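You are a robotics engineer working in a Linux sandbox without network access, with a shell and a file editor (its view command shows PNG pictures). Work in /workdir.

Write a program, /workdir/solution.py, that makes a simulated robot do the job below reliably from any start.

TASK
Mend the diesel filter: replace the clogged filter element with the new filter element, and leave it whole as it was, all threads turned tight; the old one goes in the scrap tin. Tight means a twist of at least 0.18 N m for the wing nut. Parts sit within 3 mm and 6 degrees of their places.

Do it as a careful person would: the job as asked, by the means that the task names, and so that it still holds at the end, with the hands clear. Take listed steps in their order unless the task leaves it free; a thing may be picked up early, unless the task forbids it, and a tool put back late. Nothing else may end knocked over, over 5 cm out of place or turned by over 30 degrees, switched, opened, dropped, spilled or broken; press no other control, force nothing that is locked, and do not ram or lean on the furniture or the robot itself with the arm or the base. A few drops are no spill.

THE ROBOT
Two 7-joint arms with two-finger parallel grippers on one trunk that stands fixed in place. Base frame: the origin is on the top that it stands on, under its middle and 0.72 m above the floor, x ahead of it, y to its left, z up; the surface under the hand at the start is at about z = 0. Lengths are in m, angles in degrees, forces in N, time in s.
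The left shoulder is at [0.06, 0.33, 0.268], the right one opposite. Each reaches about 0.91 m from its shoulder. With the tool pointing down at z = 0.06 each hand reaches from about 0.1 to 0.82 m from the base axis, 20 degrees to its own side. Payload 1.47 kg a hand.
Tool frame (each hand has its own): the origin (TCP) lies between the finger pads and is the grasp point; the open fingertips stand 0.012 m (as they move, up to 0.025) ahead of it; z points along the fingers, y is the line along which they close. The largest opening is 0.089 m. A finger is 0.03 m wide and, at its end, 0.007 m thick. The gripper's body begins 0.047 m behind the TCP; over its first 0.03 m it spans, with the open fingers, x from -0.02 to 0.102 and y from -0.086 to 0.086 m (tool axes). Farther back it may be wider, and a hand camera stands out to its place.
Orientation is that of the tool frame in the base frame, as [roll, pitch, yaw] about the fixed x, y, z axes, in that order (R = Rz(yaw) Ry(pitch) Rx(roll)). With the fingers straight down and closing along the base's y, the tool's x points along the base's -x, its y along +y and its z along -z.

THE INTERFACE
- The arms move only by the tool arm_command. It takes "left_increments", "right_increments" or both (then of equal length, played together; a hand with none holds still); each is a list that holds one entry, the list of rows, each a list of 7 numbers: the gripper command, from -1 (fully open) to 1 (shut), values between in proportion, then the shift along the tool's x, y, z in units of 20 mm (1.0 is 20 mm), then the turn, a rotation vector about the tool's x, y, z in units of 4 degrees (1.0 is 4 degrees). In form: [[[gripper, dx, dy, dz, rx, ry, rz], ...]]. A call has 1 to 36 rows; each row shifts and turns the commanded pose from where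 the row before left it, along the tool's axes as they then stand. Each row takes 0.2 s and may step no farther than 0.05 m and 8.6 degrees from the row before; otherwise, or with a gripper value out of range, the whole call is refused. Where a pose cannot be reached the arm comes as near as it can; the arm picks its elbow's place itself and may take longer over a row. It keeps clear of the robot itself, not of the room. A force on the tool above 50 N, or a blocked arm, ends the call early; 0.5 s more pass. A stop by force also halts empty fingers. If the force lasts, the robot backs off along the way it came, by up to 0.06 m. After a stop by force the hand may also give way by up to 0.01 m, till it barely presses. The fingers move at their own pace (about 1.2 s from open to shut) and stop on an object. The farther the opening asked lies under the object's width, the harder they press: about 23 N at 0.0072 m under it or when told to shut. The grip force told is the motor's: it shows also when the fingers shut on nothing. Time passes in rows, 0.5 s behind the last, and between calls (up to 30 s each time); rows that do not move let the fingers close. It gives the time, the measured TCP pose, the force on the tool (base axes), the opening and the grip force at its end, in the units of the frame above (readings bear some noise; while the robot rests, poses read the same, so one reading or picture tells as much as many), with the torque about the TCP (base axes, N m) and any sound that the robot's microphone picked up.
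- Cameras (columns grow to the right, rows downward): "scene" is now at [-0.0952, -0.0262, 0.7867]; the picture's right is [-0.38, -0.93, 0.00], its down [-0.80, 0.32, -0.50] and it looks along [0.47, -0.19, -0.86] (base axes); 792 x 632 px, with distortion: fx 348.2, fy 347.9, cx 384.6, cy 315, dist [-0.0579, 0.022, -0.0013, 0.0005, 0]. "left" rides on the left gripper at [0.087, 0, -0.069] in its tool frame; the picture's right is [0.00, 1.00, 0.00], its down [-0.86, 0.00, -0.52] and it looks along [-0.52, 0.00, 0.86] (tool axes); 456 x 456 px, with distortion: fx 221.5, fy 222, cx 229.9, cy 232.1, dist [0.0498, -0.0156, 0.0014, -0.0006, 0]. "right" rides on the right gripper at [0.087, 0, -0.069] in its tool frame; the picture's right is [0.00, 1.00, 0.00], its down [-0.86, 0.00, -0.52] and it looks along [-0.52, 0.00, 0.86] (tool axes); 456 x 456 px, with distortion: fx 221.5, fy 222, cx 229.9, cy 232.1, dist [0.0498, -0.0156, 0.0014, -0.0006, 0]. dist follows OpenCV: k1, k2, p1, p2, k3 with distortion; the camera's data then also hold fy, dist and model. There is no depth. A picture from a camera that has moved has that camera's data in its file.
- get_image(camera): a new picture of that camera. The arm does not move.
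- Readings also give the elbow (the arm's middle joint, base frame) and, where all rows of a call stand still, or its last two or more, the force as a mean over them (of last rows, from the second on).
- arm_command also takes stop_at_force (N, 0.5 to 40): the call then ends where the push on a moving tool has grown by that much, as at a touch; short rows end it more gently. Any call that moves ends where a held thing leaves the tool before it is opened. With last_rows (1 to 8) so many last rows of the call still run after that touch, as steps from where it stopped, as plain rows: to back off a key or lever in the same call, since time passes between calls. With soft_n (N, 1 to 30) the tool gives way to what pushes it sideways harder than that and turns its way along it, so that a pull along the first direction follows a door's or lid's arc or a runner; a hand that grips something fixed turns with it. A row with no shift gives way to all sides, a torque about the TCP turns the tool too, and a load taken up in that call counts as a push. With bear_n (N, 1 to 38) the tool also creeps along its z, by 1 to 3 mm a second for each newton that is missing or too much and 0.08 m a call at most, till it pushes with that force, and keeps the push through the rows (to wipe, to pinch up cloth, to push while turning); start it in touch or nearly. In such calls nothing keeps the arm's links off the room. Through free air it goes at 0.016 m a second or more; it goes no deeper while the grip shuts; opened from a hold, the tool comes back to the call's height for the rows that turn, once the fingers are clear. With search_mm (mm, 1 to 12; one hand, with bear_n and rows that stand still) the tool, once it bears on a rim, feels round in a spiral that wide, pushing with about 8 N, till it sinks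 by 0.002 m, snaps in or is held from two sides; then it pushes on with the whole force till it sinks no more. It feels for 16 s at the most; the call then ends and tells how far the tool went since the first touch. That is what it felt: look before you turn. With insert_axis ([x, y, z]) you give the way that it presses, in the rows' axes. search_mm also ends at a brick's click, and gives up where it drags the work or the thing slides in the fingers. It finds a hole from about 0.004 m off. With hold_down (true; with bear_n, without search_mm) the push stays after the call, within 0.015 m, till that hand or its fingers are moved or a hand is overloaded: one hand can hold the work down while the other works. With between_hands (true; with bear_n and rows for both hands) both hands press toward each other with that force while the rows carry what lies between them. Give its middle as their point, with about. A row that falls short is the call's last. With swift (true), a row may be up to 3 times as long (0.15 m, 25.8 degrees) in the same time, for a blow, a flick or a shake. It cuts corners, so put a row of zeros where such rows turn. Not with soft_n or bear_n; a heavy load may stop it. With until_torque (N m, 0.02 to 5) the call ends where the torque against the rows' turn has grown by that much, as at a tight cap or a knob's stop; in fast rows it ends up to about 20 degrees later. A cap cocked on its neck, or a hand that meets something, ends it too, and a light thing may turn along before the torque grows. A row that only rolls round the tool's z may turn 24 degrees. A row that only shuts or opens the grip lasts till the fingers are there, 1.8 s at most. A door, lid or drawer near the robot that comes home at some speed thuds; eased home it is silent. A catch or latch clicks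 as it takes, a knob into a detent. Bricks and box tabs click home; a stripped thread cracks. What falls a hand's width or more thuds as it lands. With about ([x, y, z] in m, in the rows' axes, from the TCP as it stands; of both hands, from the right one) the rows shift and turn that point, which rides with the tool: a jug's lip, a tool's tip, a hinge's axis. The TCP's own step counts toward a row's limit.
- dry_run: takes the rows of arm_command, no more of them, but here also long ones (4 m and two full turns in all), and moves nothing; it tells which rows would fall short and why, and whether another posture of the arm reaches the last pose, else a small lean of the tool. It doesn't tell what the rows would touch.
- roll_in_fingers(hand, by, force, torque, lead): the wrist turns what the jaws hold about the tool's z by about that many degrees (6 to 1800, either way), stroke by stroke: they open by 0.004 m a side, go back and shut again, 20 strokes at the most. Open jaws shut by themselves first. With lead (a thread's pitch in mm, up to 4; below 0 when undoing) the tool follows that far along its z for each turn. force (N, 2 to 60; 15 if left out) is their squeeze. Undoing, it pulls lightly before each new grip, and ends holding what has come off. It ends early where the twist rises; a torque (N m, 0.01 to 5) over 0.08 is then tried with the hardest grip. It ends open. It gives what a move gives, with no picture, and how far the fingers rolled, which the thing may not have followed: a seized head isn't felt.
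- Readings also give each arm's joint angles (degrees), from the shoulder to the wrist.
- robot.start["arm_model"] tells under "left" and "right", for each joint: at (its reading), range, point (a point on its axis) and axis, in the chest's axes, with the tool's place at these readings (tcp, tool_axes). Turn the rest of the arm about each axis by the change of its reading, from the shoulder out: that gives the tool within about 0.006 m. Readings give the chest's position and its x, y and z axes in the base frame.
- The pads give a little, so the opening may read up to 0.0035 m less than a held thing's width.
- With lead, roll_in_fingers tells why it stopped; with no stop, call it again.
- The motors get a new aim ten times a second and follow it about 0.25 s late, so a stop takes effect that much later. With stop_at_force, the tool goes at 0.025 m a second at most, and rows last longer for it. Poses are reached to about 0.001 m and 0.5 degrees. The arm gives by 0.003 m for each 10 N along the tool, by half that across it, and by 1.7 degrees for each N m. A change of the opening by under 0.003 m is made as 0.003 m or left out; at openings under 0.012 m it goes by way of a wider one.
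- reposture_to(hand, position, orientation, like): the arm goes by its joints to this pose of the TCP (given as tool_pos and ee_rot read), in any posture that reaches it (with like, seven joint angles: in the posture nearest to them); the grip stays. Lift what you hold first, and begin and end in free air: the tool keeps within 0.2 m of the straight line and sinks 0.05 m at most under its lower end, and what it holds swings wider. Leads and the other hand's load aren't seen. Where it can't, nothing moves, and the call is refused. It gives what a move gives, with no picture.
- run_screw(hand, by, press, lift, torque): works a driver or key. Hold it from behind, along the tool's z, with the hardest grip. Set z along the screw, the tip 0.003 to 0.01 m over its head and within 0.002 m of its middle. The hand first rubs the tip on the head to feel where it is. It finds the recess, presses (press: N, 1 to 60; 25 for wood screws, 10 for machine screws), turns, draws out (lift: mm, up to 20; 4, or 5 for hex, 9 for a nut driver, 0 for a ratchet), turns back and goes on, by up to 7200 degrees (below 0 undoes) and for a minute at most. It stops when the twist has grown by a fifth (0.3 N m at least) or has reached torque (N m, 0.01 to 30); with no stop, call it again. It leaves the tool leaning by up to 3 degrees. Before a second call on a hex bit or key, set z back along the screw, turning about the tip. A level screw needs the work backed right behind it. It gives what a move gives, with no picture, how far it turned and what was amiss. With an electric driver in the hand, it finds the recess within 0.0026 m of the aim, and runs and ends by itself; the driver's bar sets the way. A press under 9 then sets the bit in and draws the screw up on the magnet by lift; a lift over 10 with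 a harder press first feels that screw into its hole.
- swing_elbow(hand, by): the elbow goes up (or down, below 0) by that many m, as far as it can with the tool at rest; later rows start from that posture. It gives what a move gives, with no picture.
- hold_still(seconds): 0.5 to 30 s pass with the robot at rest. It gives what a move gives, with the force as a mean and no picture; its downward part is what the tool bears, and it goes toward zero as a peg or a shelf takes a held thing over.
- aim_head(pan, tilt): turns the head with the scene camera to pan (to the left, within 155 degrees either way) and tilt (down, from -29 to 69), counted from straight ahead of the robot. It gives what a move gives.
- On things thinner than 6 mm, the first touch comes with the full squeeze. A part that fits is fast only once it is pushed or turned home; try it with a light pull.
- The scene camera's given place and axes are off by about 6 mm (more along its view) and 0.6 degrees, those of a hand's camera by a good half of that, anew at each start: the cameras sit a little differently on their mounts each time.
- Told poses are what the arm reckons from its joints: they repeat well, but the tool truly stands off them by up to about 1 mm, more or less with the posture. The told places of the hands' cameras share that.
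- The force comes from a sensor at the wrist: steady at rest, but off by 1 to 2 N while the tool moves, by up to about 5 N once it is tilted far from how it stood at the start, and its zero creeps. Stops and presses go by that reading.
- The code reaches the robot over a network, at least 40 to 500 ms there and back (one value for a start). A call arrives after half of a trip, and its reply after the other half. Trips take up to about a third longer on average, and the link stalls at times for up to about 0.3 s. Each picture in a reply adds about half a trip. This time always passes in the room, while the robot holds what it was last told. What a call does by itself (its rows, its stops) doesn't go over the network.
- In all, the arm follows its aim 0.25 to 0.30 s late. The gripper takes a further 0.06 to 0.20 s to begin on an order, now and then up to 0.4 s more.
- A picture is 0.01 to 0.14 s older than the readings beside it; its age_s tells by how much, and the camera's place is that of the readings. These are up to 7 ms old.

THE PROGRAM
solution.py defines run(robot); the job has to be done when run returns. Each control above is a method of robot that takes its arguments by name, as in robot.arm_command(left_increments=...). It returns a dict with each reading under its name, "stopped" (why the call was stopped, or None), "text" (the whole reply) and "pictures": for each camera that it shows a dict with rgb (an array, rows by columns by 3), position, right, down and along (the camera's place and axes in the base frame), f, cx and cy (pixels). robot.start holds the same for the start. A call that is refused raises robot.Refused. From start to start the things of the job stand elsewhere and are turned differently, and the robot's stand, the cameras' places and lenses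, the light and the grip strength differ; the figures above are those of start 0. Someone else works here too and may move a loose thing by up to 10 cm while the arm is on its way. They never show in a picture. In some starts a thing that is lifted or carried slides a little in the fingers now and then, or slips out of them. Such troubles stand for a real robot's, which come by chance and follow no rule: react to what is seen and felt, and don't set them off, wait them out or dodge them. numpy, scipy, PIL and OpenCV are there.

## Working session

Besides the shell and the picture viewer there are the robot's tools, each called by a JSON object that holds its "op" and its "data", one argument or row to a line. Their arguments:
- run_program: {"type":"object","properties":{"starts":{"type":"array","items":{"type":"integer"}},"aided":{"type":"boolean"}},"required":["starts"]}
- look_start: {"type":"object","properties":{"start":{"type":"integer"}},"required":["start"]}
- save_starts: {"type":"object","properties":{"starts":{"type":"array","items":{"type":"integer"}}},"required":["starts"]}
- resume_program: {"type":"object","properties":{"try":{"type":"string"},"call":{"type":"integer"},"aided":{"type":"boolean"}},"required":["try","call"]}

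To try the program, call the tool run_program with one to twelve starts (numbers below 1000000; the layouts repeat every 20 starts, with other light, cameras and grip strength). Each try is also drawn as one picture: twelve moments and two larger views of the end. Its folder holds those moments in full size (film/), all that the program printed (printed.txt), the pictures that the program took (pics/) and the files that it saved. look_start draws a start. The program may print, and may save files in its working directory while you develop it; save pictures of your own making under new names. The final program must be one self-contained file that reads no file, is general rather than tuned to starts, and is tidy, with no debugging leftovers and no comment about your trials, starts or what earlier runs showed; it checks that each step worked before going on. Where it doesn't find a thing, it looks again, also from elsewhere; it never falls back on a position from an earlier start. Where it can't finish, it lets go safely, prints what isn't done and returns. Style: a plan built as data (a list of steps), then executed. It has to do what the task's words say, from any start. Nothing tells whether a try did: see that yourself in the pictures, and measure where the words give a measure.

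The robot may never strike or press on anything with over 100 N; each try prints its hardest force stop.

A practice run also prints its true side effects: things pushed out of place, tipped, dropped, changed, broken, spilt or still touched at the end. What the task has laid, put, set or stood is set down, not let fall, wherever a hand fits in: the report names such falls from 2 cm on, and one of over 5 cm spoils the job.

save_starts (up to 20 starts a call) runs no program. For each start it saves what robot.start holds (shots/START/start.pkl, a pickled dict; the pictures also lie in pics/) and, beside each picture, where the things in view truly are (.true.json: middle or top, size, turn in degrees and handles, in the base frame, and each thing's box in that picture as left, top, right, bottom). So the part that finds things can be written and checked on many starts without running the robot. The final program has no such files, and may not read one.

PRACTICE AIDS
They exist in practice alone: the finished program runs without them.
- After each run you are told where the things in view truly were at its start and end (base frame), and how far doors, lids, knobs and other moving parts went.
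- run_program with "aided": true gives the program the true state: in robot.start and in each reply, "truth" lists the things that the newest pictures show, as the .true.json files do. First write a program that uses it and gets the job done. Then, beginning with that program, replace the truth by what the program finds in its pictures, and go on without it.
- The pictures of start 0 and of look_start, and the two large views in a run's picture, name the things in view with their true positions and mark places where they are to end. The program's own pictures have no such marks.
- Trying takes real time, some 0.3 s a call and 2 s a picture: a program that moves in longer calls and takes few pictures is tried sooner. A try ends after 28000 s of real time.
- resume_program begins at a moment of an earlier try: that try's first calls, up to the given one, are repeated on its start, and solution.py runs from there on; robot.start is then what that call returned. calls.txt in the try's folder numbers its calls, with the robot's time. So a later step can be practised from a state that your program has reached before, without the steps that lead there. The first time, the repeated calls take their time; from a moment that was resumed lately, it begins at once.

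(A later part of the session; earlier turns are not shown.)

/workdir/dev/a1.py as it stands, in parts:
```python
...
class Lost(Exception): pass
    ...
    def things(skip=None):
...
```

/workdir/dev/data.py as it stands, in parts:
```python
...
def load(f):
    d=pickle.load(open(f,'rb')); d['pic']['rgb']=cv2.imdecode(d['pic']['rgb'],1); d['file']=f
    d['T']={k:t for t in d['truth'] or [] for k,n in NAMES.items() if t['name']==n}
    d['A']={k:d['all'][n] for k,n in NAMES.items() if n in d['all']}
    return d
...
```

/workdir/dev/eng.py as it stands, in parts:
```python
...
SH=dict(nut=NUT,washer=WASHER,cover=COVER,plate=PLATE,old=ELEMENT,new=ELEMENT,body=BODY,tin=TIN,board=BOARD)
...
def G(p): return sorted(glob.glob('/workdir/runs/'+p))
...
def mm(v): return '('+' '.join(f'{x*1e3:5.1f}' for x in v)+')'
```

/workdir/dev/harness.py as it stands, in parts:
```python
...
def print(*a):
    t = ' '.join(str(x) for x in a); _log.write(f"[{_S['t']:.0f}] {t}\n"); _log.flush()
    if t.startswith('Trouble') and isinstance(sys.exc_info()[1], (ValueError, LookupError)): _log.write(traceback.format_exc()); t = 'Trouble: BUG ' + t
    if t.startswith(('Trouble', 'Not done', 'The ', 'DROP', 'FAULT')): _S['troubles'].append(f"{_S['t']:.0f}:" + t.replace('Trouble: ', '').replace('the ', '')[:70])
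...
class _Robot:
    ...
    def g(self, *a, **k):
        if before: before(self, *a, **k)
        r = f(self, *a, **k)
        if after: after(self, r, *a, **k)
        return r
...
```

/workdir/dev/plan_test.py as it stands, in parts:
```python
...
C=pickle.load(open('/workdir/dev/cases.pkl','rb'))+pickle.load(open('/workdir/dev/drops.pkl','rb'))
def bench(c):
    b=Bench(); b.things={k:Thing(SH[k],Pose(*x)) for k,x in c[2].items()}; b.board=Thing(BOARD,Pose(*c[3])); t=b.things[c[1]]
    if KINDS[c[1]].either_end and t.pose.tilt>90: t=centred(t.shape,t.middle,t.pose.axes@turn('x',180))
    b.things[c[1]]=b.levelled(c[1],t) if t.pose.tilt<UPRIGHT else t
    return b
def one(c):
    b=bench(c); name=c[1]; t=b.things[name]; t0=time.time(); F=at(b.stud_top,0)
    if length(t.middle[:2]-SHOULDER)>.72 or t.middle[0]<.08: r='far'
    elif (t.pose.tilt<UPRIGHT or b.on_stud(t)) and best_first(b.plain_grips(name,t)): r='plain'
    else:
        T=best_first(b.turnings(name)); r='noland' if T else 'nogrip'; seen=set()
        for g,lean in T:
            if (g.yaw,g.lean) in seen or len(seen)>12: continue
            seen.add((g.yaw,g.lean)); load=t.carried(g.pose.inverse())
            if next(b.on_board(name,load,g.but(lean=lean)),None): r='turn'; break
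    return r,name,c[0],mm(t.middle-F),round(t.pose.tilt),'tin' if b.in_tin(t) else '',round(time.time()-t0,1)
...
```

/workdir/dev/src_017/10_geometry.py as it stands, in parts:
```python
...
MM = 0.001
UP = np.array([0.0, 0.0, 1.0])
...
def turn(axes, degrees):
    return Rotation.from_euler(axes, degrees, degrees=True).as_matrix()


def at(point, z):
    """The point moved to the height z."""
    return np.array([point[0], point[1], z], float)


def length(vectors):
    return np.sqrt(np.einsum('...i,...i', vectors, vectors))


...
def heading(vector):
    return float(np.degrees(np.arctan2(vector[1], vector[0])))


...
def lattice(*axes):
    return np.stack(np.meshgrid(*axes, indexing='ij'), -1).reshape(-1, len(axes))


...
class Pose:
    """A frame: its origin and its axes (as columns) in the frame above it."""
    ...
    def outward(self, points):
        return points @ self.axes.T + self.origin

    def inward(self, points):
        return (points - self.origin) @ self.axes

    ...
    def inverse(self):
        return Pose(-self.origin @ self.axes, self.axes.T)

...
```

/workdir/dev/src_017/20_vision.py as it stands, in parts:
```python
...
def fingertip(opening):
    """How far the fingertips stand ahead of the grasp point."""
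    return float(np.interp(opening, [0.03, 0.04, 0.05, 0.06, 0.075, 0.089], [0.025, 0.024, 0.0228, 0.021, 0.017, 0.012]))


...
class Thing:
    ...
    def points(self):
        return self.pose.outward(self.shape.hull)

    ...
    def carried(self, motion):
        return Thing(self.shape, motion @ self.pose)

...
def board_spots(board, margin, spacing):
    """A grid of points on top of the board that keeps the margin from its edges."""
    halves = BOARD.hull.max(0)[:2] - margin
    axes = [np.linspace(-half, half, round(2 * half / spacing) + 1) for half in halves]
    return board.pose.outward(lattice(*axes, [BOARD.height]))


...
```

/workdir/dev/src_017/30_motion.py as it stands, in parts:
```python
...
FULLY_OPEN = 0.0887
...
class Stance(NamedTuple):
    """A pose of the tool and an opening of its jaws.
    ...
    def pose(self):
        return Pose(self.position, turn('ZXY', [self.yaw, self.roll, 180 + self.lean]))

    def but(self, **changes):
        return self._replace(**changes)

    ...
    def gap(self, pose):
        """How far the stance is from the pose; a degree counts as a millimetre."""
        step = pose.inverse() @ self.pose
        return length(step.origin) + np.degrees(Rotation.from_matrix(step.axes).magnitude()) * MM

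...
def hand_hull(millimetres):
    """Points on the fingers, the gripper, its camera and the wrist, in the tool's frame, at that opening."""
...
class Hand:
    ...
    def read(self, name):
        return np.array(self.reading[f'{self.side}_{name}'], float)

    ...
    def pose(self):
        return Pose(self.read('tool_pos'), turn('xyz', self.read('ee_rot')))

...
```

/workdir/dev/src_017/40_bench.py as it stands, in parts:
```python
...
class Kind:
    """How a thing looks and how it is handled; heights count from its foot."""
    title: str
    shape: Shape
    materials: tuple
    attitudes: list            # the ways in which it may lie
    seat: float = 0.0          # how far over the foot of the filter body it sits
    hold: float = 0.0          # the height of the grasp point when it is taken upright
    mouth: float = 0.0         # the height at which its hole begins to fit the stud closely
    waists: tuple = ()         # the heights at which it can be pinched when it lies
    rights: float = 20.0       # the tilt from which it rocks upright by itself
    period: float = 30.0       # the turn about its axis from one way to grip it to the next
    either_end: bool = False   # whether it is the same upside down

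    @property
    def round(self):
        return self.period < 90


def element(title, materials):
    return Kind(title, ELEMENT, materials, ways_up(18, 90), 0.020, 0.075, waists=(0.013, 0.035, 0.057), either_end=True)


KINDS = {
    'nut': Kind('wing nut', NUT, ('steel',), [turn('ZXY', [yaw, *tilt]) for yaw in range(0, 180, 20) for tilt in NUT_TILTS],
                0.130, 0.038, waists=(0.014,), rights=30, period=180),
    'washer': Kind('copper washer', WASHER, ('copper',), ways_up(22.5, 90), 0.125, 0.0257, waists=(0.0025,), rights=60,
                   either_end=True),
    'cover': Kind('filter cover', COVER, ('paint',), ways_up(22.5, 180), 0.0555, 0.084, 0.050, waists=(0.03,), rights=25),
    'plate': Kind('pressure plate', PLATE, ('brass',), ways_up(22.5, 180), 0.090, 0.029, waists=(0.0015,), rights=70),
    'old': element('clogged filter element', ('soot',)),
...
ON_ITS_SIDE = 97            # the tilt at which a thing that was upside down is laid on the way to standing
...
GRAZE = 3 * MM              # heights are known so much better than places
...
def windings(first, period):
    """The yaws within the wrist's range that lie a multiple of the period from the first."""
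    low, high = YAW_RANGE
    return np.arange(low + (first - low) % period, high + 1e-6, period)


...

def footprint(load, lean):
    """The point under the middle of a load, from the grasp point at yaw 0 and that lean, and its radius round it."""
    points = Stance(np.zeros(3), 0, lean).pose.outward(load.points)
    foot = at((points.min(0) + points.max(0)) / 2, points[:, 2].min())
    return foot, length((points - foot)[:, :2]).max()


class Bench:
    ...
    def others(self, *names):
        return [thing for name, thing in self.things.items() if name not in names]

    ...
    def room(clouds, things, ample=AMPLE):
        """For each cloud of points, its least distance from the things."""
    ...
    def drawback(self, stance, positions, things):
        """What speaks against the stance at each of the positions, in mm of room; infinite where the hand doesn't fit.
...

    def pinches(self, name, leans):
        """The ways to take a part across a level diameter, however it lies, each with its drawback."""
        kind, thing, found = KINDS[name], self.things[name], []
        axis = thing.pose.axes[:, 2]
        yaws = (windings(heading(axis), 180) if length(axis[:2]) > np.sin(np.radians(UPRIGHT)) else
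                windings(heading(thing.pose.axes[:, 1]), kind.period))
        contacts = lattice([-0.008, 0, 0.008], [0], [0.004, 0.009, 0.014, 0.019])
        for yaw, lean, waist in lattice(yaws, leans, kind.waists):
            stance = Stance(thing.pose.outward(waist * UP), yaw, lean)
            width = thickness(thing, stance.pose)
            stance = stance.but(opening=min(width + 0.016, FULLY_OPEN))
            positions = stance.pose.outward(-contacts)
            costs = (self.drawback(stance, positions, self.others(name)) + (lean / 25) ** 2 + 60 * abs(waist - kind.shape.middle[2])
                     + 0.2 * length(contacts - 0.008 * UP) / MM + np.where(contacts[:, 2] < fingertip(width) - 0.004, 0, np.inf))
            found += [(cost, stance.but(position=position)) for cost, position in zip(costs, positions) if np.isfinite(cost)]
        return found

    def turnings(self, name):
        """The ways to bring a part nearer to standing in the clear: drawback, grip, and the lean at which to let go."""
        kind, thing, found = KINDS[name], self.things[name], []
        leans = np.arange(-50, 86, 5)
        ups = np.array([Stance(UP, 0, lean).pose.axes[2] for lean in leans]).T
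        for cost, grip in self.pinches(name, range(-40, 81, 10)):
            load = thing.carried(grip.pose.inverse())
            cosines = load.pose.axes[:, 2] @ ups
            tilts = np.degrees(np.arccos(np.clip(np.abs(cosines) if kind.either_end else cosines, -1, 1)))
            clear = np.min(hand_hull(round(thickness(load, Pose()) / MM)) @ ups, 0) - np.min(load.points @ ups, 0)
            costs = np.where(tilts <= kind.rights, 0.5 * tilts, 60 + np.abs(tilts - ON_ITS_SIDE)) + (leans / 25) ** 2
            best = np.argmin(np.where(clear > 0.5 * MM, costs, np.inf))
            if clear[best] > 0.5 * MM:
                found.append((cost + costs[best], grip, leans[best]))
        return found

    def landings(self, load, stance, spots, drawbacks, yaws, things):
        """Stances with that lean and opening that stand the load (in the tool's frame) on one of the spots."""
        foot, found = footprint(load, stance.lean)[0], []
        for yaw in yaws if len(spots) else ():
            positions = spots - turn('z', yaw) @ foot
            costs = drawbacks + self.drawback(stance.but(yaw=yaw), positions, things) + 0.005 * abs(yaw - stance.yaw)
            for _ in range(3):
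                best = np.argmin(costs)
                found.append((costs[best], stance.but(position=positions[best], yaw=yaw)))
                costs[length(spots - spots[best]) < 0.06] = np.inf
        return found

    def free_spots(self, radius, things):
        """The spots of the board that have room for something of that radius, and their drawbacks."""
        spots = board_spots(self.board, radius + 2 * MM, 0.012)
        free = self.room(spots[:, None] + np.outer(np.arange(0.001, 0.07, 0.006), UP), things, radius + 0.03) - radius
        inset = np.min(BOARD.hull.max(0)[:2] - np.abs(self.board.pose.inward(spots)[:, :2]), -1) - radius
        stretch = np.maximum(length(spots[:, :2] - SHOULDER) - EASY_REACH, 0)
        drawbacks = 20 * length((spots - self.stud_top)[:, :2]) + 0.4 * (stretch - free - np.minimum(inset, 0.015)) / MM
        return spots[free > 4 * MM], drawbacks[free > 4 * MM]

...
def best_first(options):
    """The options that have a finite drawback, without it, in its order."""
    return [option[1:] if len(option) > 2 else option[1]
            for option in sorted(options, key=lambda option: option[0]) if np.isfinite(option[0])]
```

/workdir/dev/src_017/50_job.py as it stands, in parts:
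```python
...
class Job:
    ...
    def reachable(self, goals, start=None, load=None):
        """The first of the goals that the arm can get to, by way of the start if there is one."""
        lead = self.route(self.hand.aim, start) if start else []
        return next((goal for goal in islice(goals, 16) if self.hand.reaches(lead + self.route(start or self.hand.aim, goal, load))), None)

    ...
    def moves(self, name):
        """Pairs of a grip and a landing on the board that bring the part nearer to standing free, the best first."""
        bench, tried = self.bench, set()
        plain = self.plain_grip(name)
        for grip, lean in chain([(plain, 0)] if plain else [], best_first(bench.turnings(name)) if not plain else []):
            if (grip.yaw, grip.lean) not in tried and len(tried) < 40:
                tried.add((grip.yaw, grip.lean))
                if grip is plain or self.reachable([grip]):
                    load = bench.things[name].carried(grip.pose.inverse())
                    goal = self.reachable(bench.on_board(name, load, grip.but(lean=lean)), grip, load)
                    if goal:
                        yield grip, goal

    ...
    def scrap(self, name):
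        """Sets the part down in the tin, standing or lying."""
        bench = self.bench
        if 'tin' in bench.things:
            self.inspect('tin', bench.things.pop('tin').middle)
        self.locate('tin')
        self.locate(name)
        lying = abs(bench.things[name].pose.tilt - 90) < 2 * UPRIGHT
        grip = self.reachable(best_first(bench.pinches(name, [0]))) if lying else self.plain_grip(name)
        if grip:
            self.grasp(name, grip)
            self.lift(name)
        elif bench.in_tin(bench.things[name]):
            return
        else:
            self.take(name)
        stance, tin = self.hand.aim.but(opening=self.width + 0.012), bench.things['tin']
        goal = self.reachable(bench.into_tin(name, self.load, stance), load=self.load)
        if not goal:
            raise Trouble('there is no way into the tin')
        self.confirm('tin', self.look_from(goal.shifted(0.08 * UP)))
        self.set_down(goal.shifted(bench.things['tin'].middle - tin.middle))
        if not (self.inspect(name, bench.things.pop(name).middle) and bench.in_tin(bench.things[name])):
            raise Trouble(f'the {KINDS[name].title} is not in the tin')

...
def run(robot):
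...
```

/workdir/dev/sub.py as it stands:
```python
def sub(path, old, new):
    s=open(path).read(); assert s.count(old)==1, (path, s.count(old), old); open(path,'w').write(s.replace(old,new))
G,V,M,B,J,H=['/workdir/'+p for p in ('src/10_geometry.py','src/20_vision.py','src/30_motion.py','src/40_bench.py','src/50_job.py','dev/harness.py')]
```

```bash
cd /workdir && python3 - <<'E'
exec(open('dev/sub.py').read())
s=open(B).read()
a=s.index("    def pinches(self"); b=s.index("    def turnings(self")
s=s[:a]+'''    def pinches(self, name, leans):
        """The ways to take a part however it lies, each with its drawback."""
        thing, found = self.things[name], []
        axes = thing.pose.axes
        for yaw, lean in product(windings(heading(axes[:, 2 if abs(axes[2, 2]) < 0.99 else 0]), 15), leans):
            stance = Stance(thing.middle, yaw, lean)
            costs, positions, openings = bites(thing, stance.pose)
            for opening in np.unique(openings):
                grip, chosen = stance.but(opening=opening), openings == opening
                totals = costs[chosen] + self.drawback(grip, positions[chosen], self.others(name)) + (lean / 25) ** 2
                found += [(cost, grip.but(position=position)) for cost, position in zip(totals, positions[chosen]) if np.isfinite(cost)]
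        return found

'''+s[b:]
open(B,'w').write(s)
sub(B,'''def footprint(load, lean):''','''def bites(thing, pose):
    """Where jaws with the axes of that pose would hold the thing between two facing spots, well within their pads.

    Gives the drawbacks, the grasp points, and the openings with which to come down to them.
    """
    x, y, z = pose.inward(thing.points).T
    across, tips = lattice(np.linspace(-0.6, 0.6, 7) * thing.shape.reach, np.linspace(z.min(), z.max(), 16) + 3 * MM).T
    inset = np.minimum(0.015 - np.abs(x - across[:, None]), tips[:, None] - z)
    faces, lows, highs = [], [], []
    for side in (1, -1):
        face = np.where(inset > -MM, side * y, -1).max(1)
        contact = (inset > 2.5 * MM) & (side * y > face[:, None] - 0.6 * MM)
        faces.append(side * face)
        lows.append([np.where(contact, along, 1).min(1) for along in (x, z)])
        highs.append([np.where(contact, along, -1).max(1) for along in (x, z)])
    low, high, width, middle = np.max(lows, 0).T, np.min(highs, 0).T, faces[0] - faces[1], np.mean(faces, 0)
    skew = length(np.maximum(low - high, 0))
    spot = np.clip(np.c_[across, tips - 0.014], np.minimum(low, high), np.maximum(low, high))
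    positions = pose.outward(np.c_[across, middle, tips - [fingertip(w) for w in width]])
    lowest = pose.outward(np.c_[across, middle, tips])[:, 2] - 0.015 * abs(pose.axes[2, 0])
    passed = np.where(thing.points[:, 2] > lowest[:, None] - MM, np.abs(y - middle[:, None]), 0).max(1)
    openings = np.minimum(np.ceil(2 * passed / 0.004) * 0.004 + 0.01, FULLY_OPEN)
    sound = (skew < 0.3 * width) & (width > 3 * MM) & (passed < 0.0415) & (tips - z.min() < 0.062) & (tips - spot[:, 1] < 0.03)
    costs = (0.2 * length(spot - np.c_[across, tips - 0.016]) + 0.06 * length(spot) + skew) / MM
    return costs[sound], positions[sound], openings[sound]


def footprint(load, lean):''')
sub(B,'''    waists: tuple = ()         # the heights at which it can be pinched when it lies
''','')
sub(B,"0.020, 0.075, waists=(0.013, 0.035, 0.057), either_end=True)","0.020, 0.075, either_end=True)")
sub(B,"0.130, 0.038, waists=(0.014,), rights=30","0.130, 0.038, rights=30")
sub(B,'''0.125, 0.0257, waists=(0.0025,), rights=60,
                   either_end=True),''','''0.125, 0.0257, rights=60, either_end=True),''')
sub(B,"0.084, 0.050, waists=(0.03,), rights=25","0.084, 0.050, rights=25")
sub(B,"0.029, waists=(0.0015,), rights=70","0.029, rights=70")
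sub(B,"self.pinches(name, range(-40, 81, 10))","self.pinches(name, range(-40, 61, 10))")
sub(B,'''            costs = drawbacks + self.drawback(stance.but(yaw=yaw), positions, things) + 0.005 * abs(yaw - stance.yaw)
''','''            turned = stance.but(position=GRAZE * UP, yaw=yaw)
            costs = drawbacks + self.drawback(turned, positions, things) + 0.005 * abs(yaw - stance.yaw)
            costs[self.room(turned.pose.outward(sample) + positions[:, None], things) < 2 * MM] = np.inf
''')
sub(B,'''        foot, found = footprint(load, stance.lean)[0], []
''','''        foot, sample, found = footprint(load, stance.lean)[0], load.points[::1 + len(load.points) // 150], []
''')
sub(B,'''        """The spots of the board that have room for something of that radius, and their drawbacks."""
        spots = board_spots(self.board, radius + 2 * MM, 0.012)
''','''        """The spots of the board that may have room for something of that radius, and their drawbacks."""
        spots = board_spots(self.board, 0.75 * radius + 2 * MM, 0.012)
''')
sub(B,'''        return spots[free > 4 * MM], drawbacks[free > 4 * MM]''','''        return spots[free > -0.3 * radius], (drawbacks - np.minimum(np.minimum(free, inset), 0) / MM)[free > -0.3 * radius]''')
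E
python3 -c "
exec(open('/workdir/dev/eng.py').read())
print({k:len(s.hull) for k,s in SH.items()}, len(hand_hull(60)))"; time V=1 python3 dev/plan_test.py
```

```text
{'nut': 408, 'washer': 252, 'cover': 1240, 'plate': 444, 'old': 596, 'new': 596, 'body': 1756, 'tin': 526, 'board': 246} 585
Still running in the background as job /tmp/bash_jobs.1000/886f6cdee4c7 (pid 6791).
```

```bash
cd /workdir && kill -- -$(cat /tmp/bash_jobs.1000/886f6cdee4c7/pid); cat > dev/t.py <<'E'
exec(open('/workdir/dev/plan_test.py').read().split("if __name__")[0])
import cProfile,pstats
for c in (C[3],C[4],C[5],C[6]):
    b=bench(c); t0=time.time(); P=b.pinches(c[1],range(-40,61,10)); t1=time.time(); T=b.turnings(c[1]); print(c[0],c[1],len(P),len(T),t1-t0,time.time()-t1)
cProfile.run("b.pinches(c[1],range(-40,61,10))",'/tmp/prof'); pstats.Stats('/tmp/prof').sort_stats('tottime').print_stats(6)
E
timeout 500 python3 dev/t.py | cut -c1-150 | grep -v "^$"
```

```text
017_start137 nut 250 242 4.329162120819092 4.313831806182861
017_start124 plate 754 753 13.789572477340698 12.654807090759277
017_start149 cover 189 189 3.9378488063812256 4.121383428573608
017_start145 old 1521 1521 2.9692373275756836 3.4617135524749756
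Fri Dec 25 15:35:46 2026    /tmp/prof
         331937 function calls in 3.198 seconds
   Ordered by: internal time
   List reduced from 125 to 6 due to restriction <6>
   ncalls  tottime  percall  cumtime  percall filename:lineno(function)
      220    1.075    0.005    1.756    0.008 /workdir/src/40_bench.py:74(bites)
      208    0.352    0.002    1.103    0.005 /workdir/src/40_bench.py:155(room)
     1492    0.242    0.000    0.242    0.000 {built-in method numpy._core._multiarray_umath.c_einsum}
     1872    0.239    0.000    0.347    0.000 /workdir/src/10_geometry.py:101(distance)
     5196    0.159    0.000    0.159    0.000 {method 'reduce' of 'numpy.ufunc' objects}
      104    0.113    0.001    1.322    0.013 /workdir/src/40_bench.py:165(drawback)
```

```bash
cd /workdir && python3 - <<'E'
exec(open('dev/sub.py').read())
s=open(B).read()
a=s.index("    def pinches(self"); b=s.index("    def landings(self")
s=s[:a]+'''    def roomy(self, name, options):
        """Those of the options (a drawback, a grip on the part, and more) that have room, about the best first."""
        options, others = sorted(options, key=lambda option: option[0]), self.others(name)
        for first in range(0, len(options), 150):
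            yield from best_first([(cost + self.drawback(grip, grip.position[None], others)[0], grip, *more)
                                   for cost, grip, *more in options[first:first + 150]])

    def pinches(self, name):
        """The ways to take a part from straight above however it lies, the best first."""
        return self.roomy(name, [(cost, stance.but(position=position, opening=opening))
                                 for stance, *found in approaches(self.things[name], [0]) for cost, position, opening in zip(*found)])

    def turnings(self, name):
        """The ways to bring a part nearer to standing, the best first: a grip, and the lean at which to let go."""
        kind, thing, options = KINDS[name], self.things[name], []
        leans = np.arange(-50, 76, 5)
        ups = np.array([Stance(UP, 0, lean).pose.axes[2] for lean in leans]).T
        for stance, costs, positions, openings in approaches(thing, range(-40, 61, 10)):
            load = thing.carried(stance.pose.inverse())
            cosines = load.pose.axes[:, 2] @ ups
            tilts = np.degrees(np.arccos(np.clip(np.abs(cosines) if kind.either_end else cosines, -1, 1)))
            gains = np.where(tilts <= kind.rights, 0.5 * tilts, 60 + 0.3 * np.abs(tilts - ON_ITS_SIDE)) + (leans / 25) ** 2
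            clear = np.min(hand_hull(0) @ ups, 0) - np.min(load.points @ ups, 0) + stance.pose.inward(positions) @ ups
            totals = np.where(clear > 0, costs[:, None] + gains, np.inf)
            options += [(total.min(), stance.but(position=position, opening=opening), leans[total.argmin()])
                        for total, position, opening in zip(totals, positions, openings) if np.isfinite(total.min())]
        return self.roomy(name, options)

'''+s[b:]
open(B,'w').write(s)
sub(B,'''def footprint(load, lean):''','''def approaches(thing, leans):
    """Stances at the thing's middle, from all sides and with these leans, each with what its jaws could bite."""
    axes = thing.pose.axes
    for yaw, lean in product(windings(heading(axes[:, 2 if abs(axes[2, 2]) < 0.99 else 0]), 15), leans):
        stance = Stance(thing.middle, yaw, lean)
        costs, positions, openings = bites(thing, stance.pose)
        yield stance, costs + (lean / 25) ** 2, positions, openings


def footprint(load, lean):''')
sub(B,"x, y, z = pose.inward(thing.points).T\n    across, tips = lattice(np.linspace(-0.6, 0.6, 7) * thing.shape.reach, np.linspace(z.min(), z.max(), 16) + 3 * MM).T","x, y, z = pose.inward(thing.points).T\n    across, tips = lattice(np.linspace(-0.56, 0.56, 5) * thing.shape.reach, np.linspace(z.min(), z.max(), 16) + 3 * MM).T")
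sub(B,"& (tips - spot[:, 1] < 0.03)\n","& (tips - spot[:, 1] < 0.03)\n    sound &= lowest > thing.points[:, 2].min()\n")
sub(J,"best_first(bench.turnings(name)) if not plain else []","bench.turnings(name) if not plain else []")
sub(J,"self.reachable(best_first(bench.pinches(name, [0])))","self.reachable(bench.pinches(name))")
s=open('dev/plan_test.py').read()
s=s.replace("T=best_first(b.turnings(name)); r='noland' if T else 'nogrip'; seen=set()","T=b.turnings(name); r='nogrip'; seen=set()").replace("            if (g.yaw,g.lean) in seen or len(seen)>12: continue\n","            r='noland'\n            if len(seen)>12: break\n            if (g.yaw,g.lean) in seen: continue\n").replace("r='turn'; break","r='turn' if min(load.carried(g.but(lean=lean).pose).pose.tilt,999 if not KINDS[name].either_end else 180-load.carried(g.but(lean=lean).pose).pose.tilt)<=KINDS[name].rights else 'move'; break")
open('dev/plan_test.py','w').write(s)
E
time V=1 timeout 570 python3 dev/plan_test.py
```

```text
nut {'turn': 37, 'move': 28, 'plain': 17, 'far': 2} t max 4.7
washer {'plain': 40, 'turn': 28, 'far': 7, 'nogrip': 3} t max 10.5
cover {'move': 2, 'plain': 40, 'turn': 13, 'far': 8} t max 3.4
plate {'turn': 24, 'plain': 49, 'move': 6, 'nogrip': 2} t max 6.4
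old {'turn': 23, 'far': 5, 'plain': 9} t max 2.9
new {'far': 8, 'turn': 48, 'move': 2, 'plain': 7} t max 3.3
nogrip plate drop19 ( 41.6 -81.7  29.9) 127 
nogrip plate drop300 (  7.9 -168.0  26.9) 137 
nogrip washer drop207 (-87.9  23.3  17.5) 0 
nogrip washer drop246 (-41.8 -85.0  17.5) 0 
nogrip washer drop411 ( 52.6   9.0  25.1) 33 
real	5m11.053s
user	9m56.180s
sys	0m11.422s
```

```bash
cd /workdir && cat > dev/ik.py <<'E'
exec(open('/workdir/dev/eng.py').read())
from scipy.optimize import least_squares
s=pickle.load(open('/workdir/shots/0/start.pkl','rb')); print([k for k in s if 'chest' in k])
m=s['arm_model']['right']; chest=np.array(s['chest position']); rest=Pose(s['right_tool_pos'],turn('xyz',s['right_ee_rot']))
pts=np.array(m['point'])+chest; ax=np.array(m['axis']); q0=np.array(m['at']); rg=np.array(m['range'])
def chainf(q):
    spins=Rotation.from_rotvec(ax*(q-q0)[:,None],degrees=True).as_matrix(); M=Pose(); P=[]
    for p,R in zip(pts,spins): P.append(M.outward(p)); M=M@Pose(p-R@p,R)
    return M@rest,P
def ik(st,like,w,lo,hi):
    T=st.pose
    def f(q):
        p=chainf(q)[0]
        return np.r_[(p.origin-T.origin)*3000,Rotation.from_matrix(p.axes@T.axes.T).as_rotvec()*600,(q-like)*w]
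    r=least_squares(f,np.clip(like,lo+1,hi-1),bounds=(lo,hi),max_nfev=60); return r.x,st.gap(chainf(r.x)[0])
if __name__=='__main__':
    for f in G('017_start146/0[0-3]5*.pk'):
        r=pickle.load(open(f,'rb'))['rep']; print(mm(chainf(np.array(r['right_joint angles']))[0].origin-r['right_tool_pos']))
    lo,hi=rg[:,0]+8,rg[:,1]-8; lo[1]=8; lo[5]=15
    for p,yaw,lean in [((.52,-.016,.03),-176,50),((.53,.03,.03),-190,50),((.47,-.12,.03),-176,40),((.52,-.016,.03),4,-40),((.449,.085,.08),-225,-45),((.449,.16,.08),-225,-45),((.31,.01,.08),-180,-45),((.4,0,.08),0,-45),((.45,.1,.08),0,-45),((.45,.1,.08),-90,-45),((.45,.1,.08),-90,45),((.25,.1,.08),0,45),((.25,.1,.08),-135,45)]:
        for z in (p[2],.3):
            t0=time.time(); q,g=ik(Stance(at(p,z),yaw,lean),np.array([0,35,40,100,0,90,-127-yaw]),np.array([.3,1,.5,.1,.3,1,.2])*.03,lo,hi); P=chainf(q)[1]
            print(p[:2],z,yaw,lean,q.astype(int),'gap %.1f'%(g*1e3),'elbow',P[3].round(2),'wrist',P[5].round(2),'%.2fs'%(time.time()-t0))
E
python3 dev/ik.py
```

```text
['chest position', 'chest axes']
( -0.3  -0.6  -0.2)
( -1.0   0.1  -0.5)
(  0.4   0.2   0.4)
( -0.1  -0.0  -0.3)
(0.52, -0.016) 0.03 -176 50 [   4   33   37  126 -121   45  137] gap 0.0 elbow [ 0.25 -0.28  0.49] wrist [ 0.37 -0.08  0.23] 0.33s
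(0.52, -0.016) 0.3 -176 50 [-45  46 108 125 -96  72  92] gap 0.0 elbow [ 0.24 -0.44  0.48] wrist [ 0.34 -0.1   0.46] 0.33s
(0.53, 0.03) 0.03 -190 50 [  21   38   29  113 -100   54  134] gap 0.0 elbow [ 0.25 -0.23  0.47] wrist [0.37 0.   0.23] 0.24s
(0.53, 0.03) 0.3 -190 50 [-21  29  86 110 -84  74 102] gap 0.0 elbow [ 0.22 -0.34  0.52] wrist [ 0.34 -0.01  0.47] 0.17s
(0.47, -0.12) 0.03 -176 40 [ -28   25   56  142 -123   35  130] gap 0.0 elbow [ 0.21 -0.36  0.52] wrist [ 0.35 -0.19  0.25] 0.23s
(0.47, -0.12) 0.3 -176 40 [-70  56 125 138 -82  74  79] gap 0.0 elbow [ 0.18 -0.53  0.46] wrist [ 0.31 -0.21  0.48] 0.25s
(0.52, -0.016) 0.03 4 -40 [  -5   35   45  124 -109   40  -59] gap 0.0 elbow [ 0.26 -0.31  0.48] wrist [ 0.4  -0.09  0.24] 0.31s
(0.52, -0.016) 0.3 4 -40 [-44  44 106 119 -83  72 -96] gap 0.0 elbow [ 0.24 -0.43  0.49] wrist [ 0.36 -0.1   0.48] 0.28s
(0.449, 0.085) 0.08 -225 -45 [10 40 26 96 31 60 58] gap 0.0 elbow [ 0.28 -0.27  0.46] wrist [ 0.51 -0.06  0.28] 0.25s
(0.449, 0.085) 0.3 -225 -45 [-3 29 45 83 24 80 78] gap 0.0 elbow [ 0.24 -0.3   0.5 ] wrist [ 0.51 -0.08  0.49] 0.26s
(0.449, 0.16) 0.08 -225 -45 [23 47 19 83 35 62 63] gap 0.0 elbow [ 0.28 -0.21  0.43] wrist [0.51 0.01 0.28] 0.27s
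(0.449, 0.16) 0.3 -225 -45 [11 37 38 70 22 79 84] gap 0.0 elbow [ 0.26 -0.26  0.47] wrist [ 0.52 -0.01  0.48] 0.23s
(0.31, 0.01) 0.08 -180 -45 [  6  36  38 107   8  77  40] gap 0.0 elbow [ 0.26 -0.28  0.48] wrist [ 0.44 -0.04  0.3 ] 0.18s
(0.31, 0.01) 0.3 -180 -45 [-11  27  61  91  11 103  54] gap 0.0 elbow [ 0.22 -0.32  0.52] wrist [ 0.45 -0.05  0.51] 0.09s
(0.4, 0) 0.08 0 -45 [ -17   32   75  140 -102   62  -49] gap 0.0 elbow [ 0.23 -0.33  0.51] wrist [ 0.26 -0.06  0.29] 0.28s
(0.4, 0) 0.3 0 -45 [-43  43 121 131 -82  85 -77] gap 0.0 elbow [ 0.22 -0.43  0.5 ] wrist [ 0.24 -0.07  0.49] 0.10s
(0.45, 0.1) 0.08 0 -45 [  9  38  54 117 -97  61 -56] gap 0.0 elbow [ 0.26 -0.25  0.48] wrist [0.31 0.04 0.28] 0.28s
(0.45, 0.1) 0.3 0 -45 [-14  21  84 110 -71  67 -82] gap 0.0 elbow [ 0.18 -0.31  0.54] wrist [0.28 0.02 0.48] 0.26s
(0.45, 0.1) 0.08 -90 -45 [ 63  78 -27  22  -1 115 -41] gap 5.8 elbow [ 0.21 -0.08  0.28] wrist [0.39 0.23 0.3 ] 0.28s
(0.45, 0.1) 0.3 -90 -45 [ 68  60 -40  22   0 125 -53] gap 32.4 elbow [ 0.19 -0.09  0.38] wrist [0.35 0.2  0.5 ] 0.33s
(0.45, 0.1) 0.08 -90 45 [  15   26   28  120   75   22 -120] gap 0.1 elbow [ 0.22 -0.26  0.51] wrist [ 0.38 -0.05  0.28] 0.33s
(0.45, 0.1) 0.3 -90 45 [-37   8  79 116  42  38 -79] gap 0.0 elbow [ 0.13 -0.32  0.56] wrist [ 0.38 -0.08  0.46] 0.10s
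(0.25, 0.1) 0.08 0 45 [  20   38   35  102   15   72 -132] gap 0.0 elbow [ 0.25 -0.23  0.47] wrist [0.39 0.04 0.29] 0.29s
(0.25, 0.1) 0.3 0 45 [   5   29   57   87   15   97 -116] gap 0.0 elbow [ 0.22 -0.27  0.51] wrist [0.4  0.03 0.5 ] 0.17s
(0.25, 0.1) 0.08 -135 45 [ -12   34   80  146 -122   45  119] gap 0.1 elbow [ 0.24 -0.32  0.51] wrist [ 0.19 -0.05  0.28] 0.16s
(0.25, 0.1) 0.3 -135 45 [-34  54 125 140 -87  68  81] gap 0.0 elbow [ 0.27 -0.42  0.46] wrist [ 0.17 -0.08  0.47] 0.15s
```

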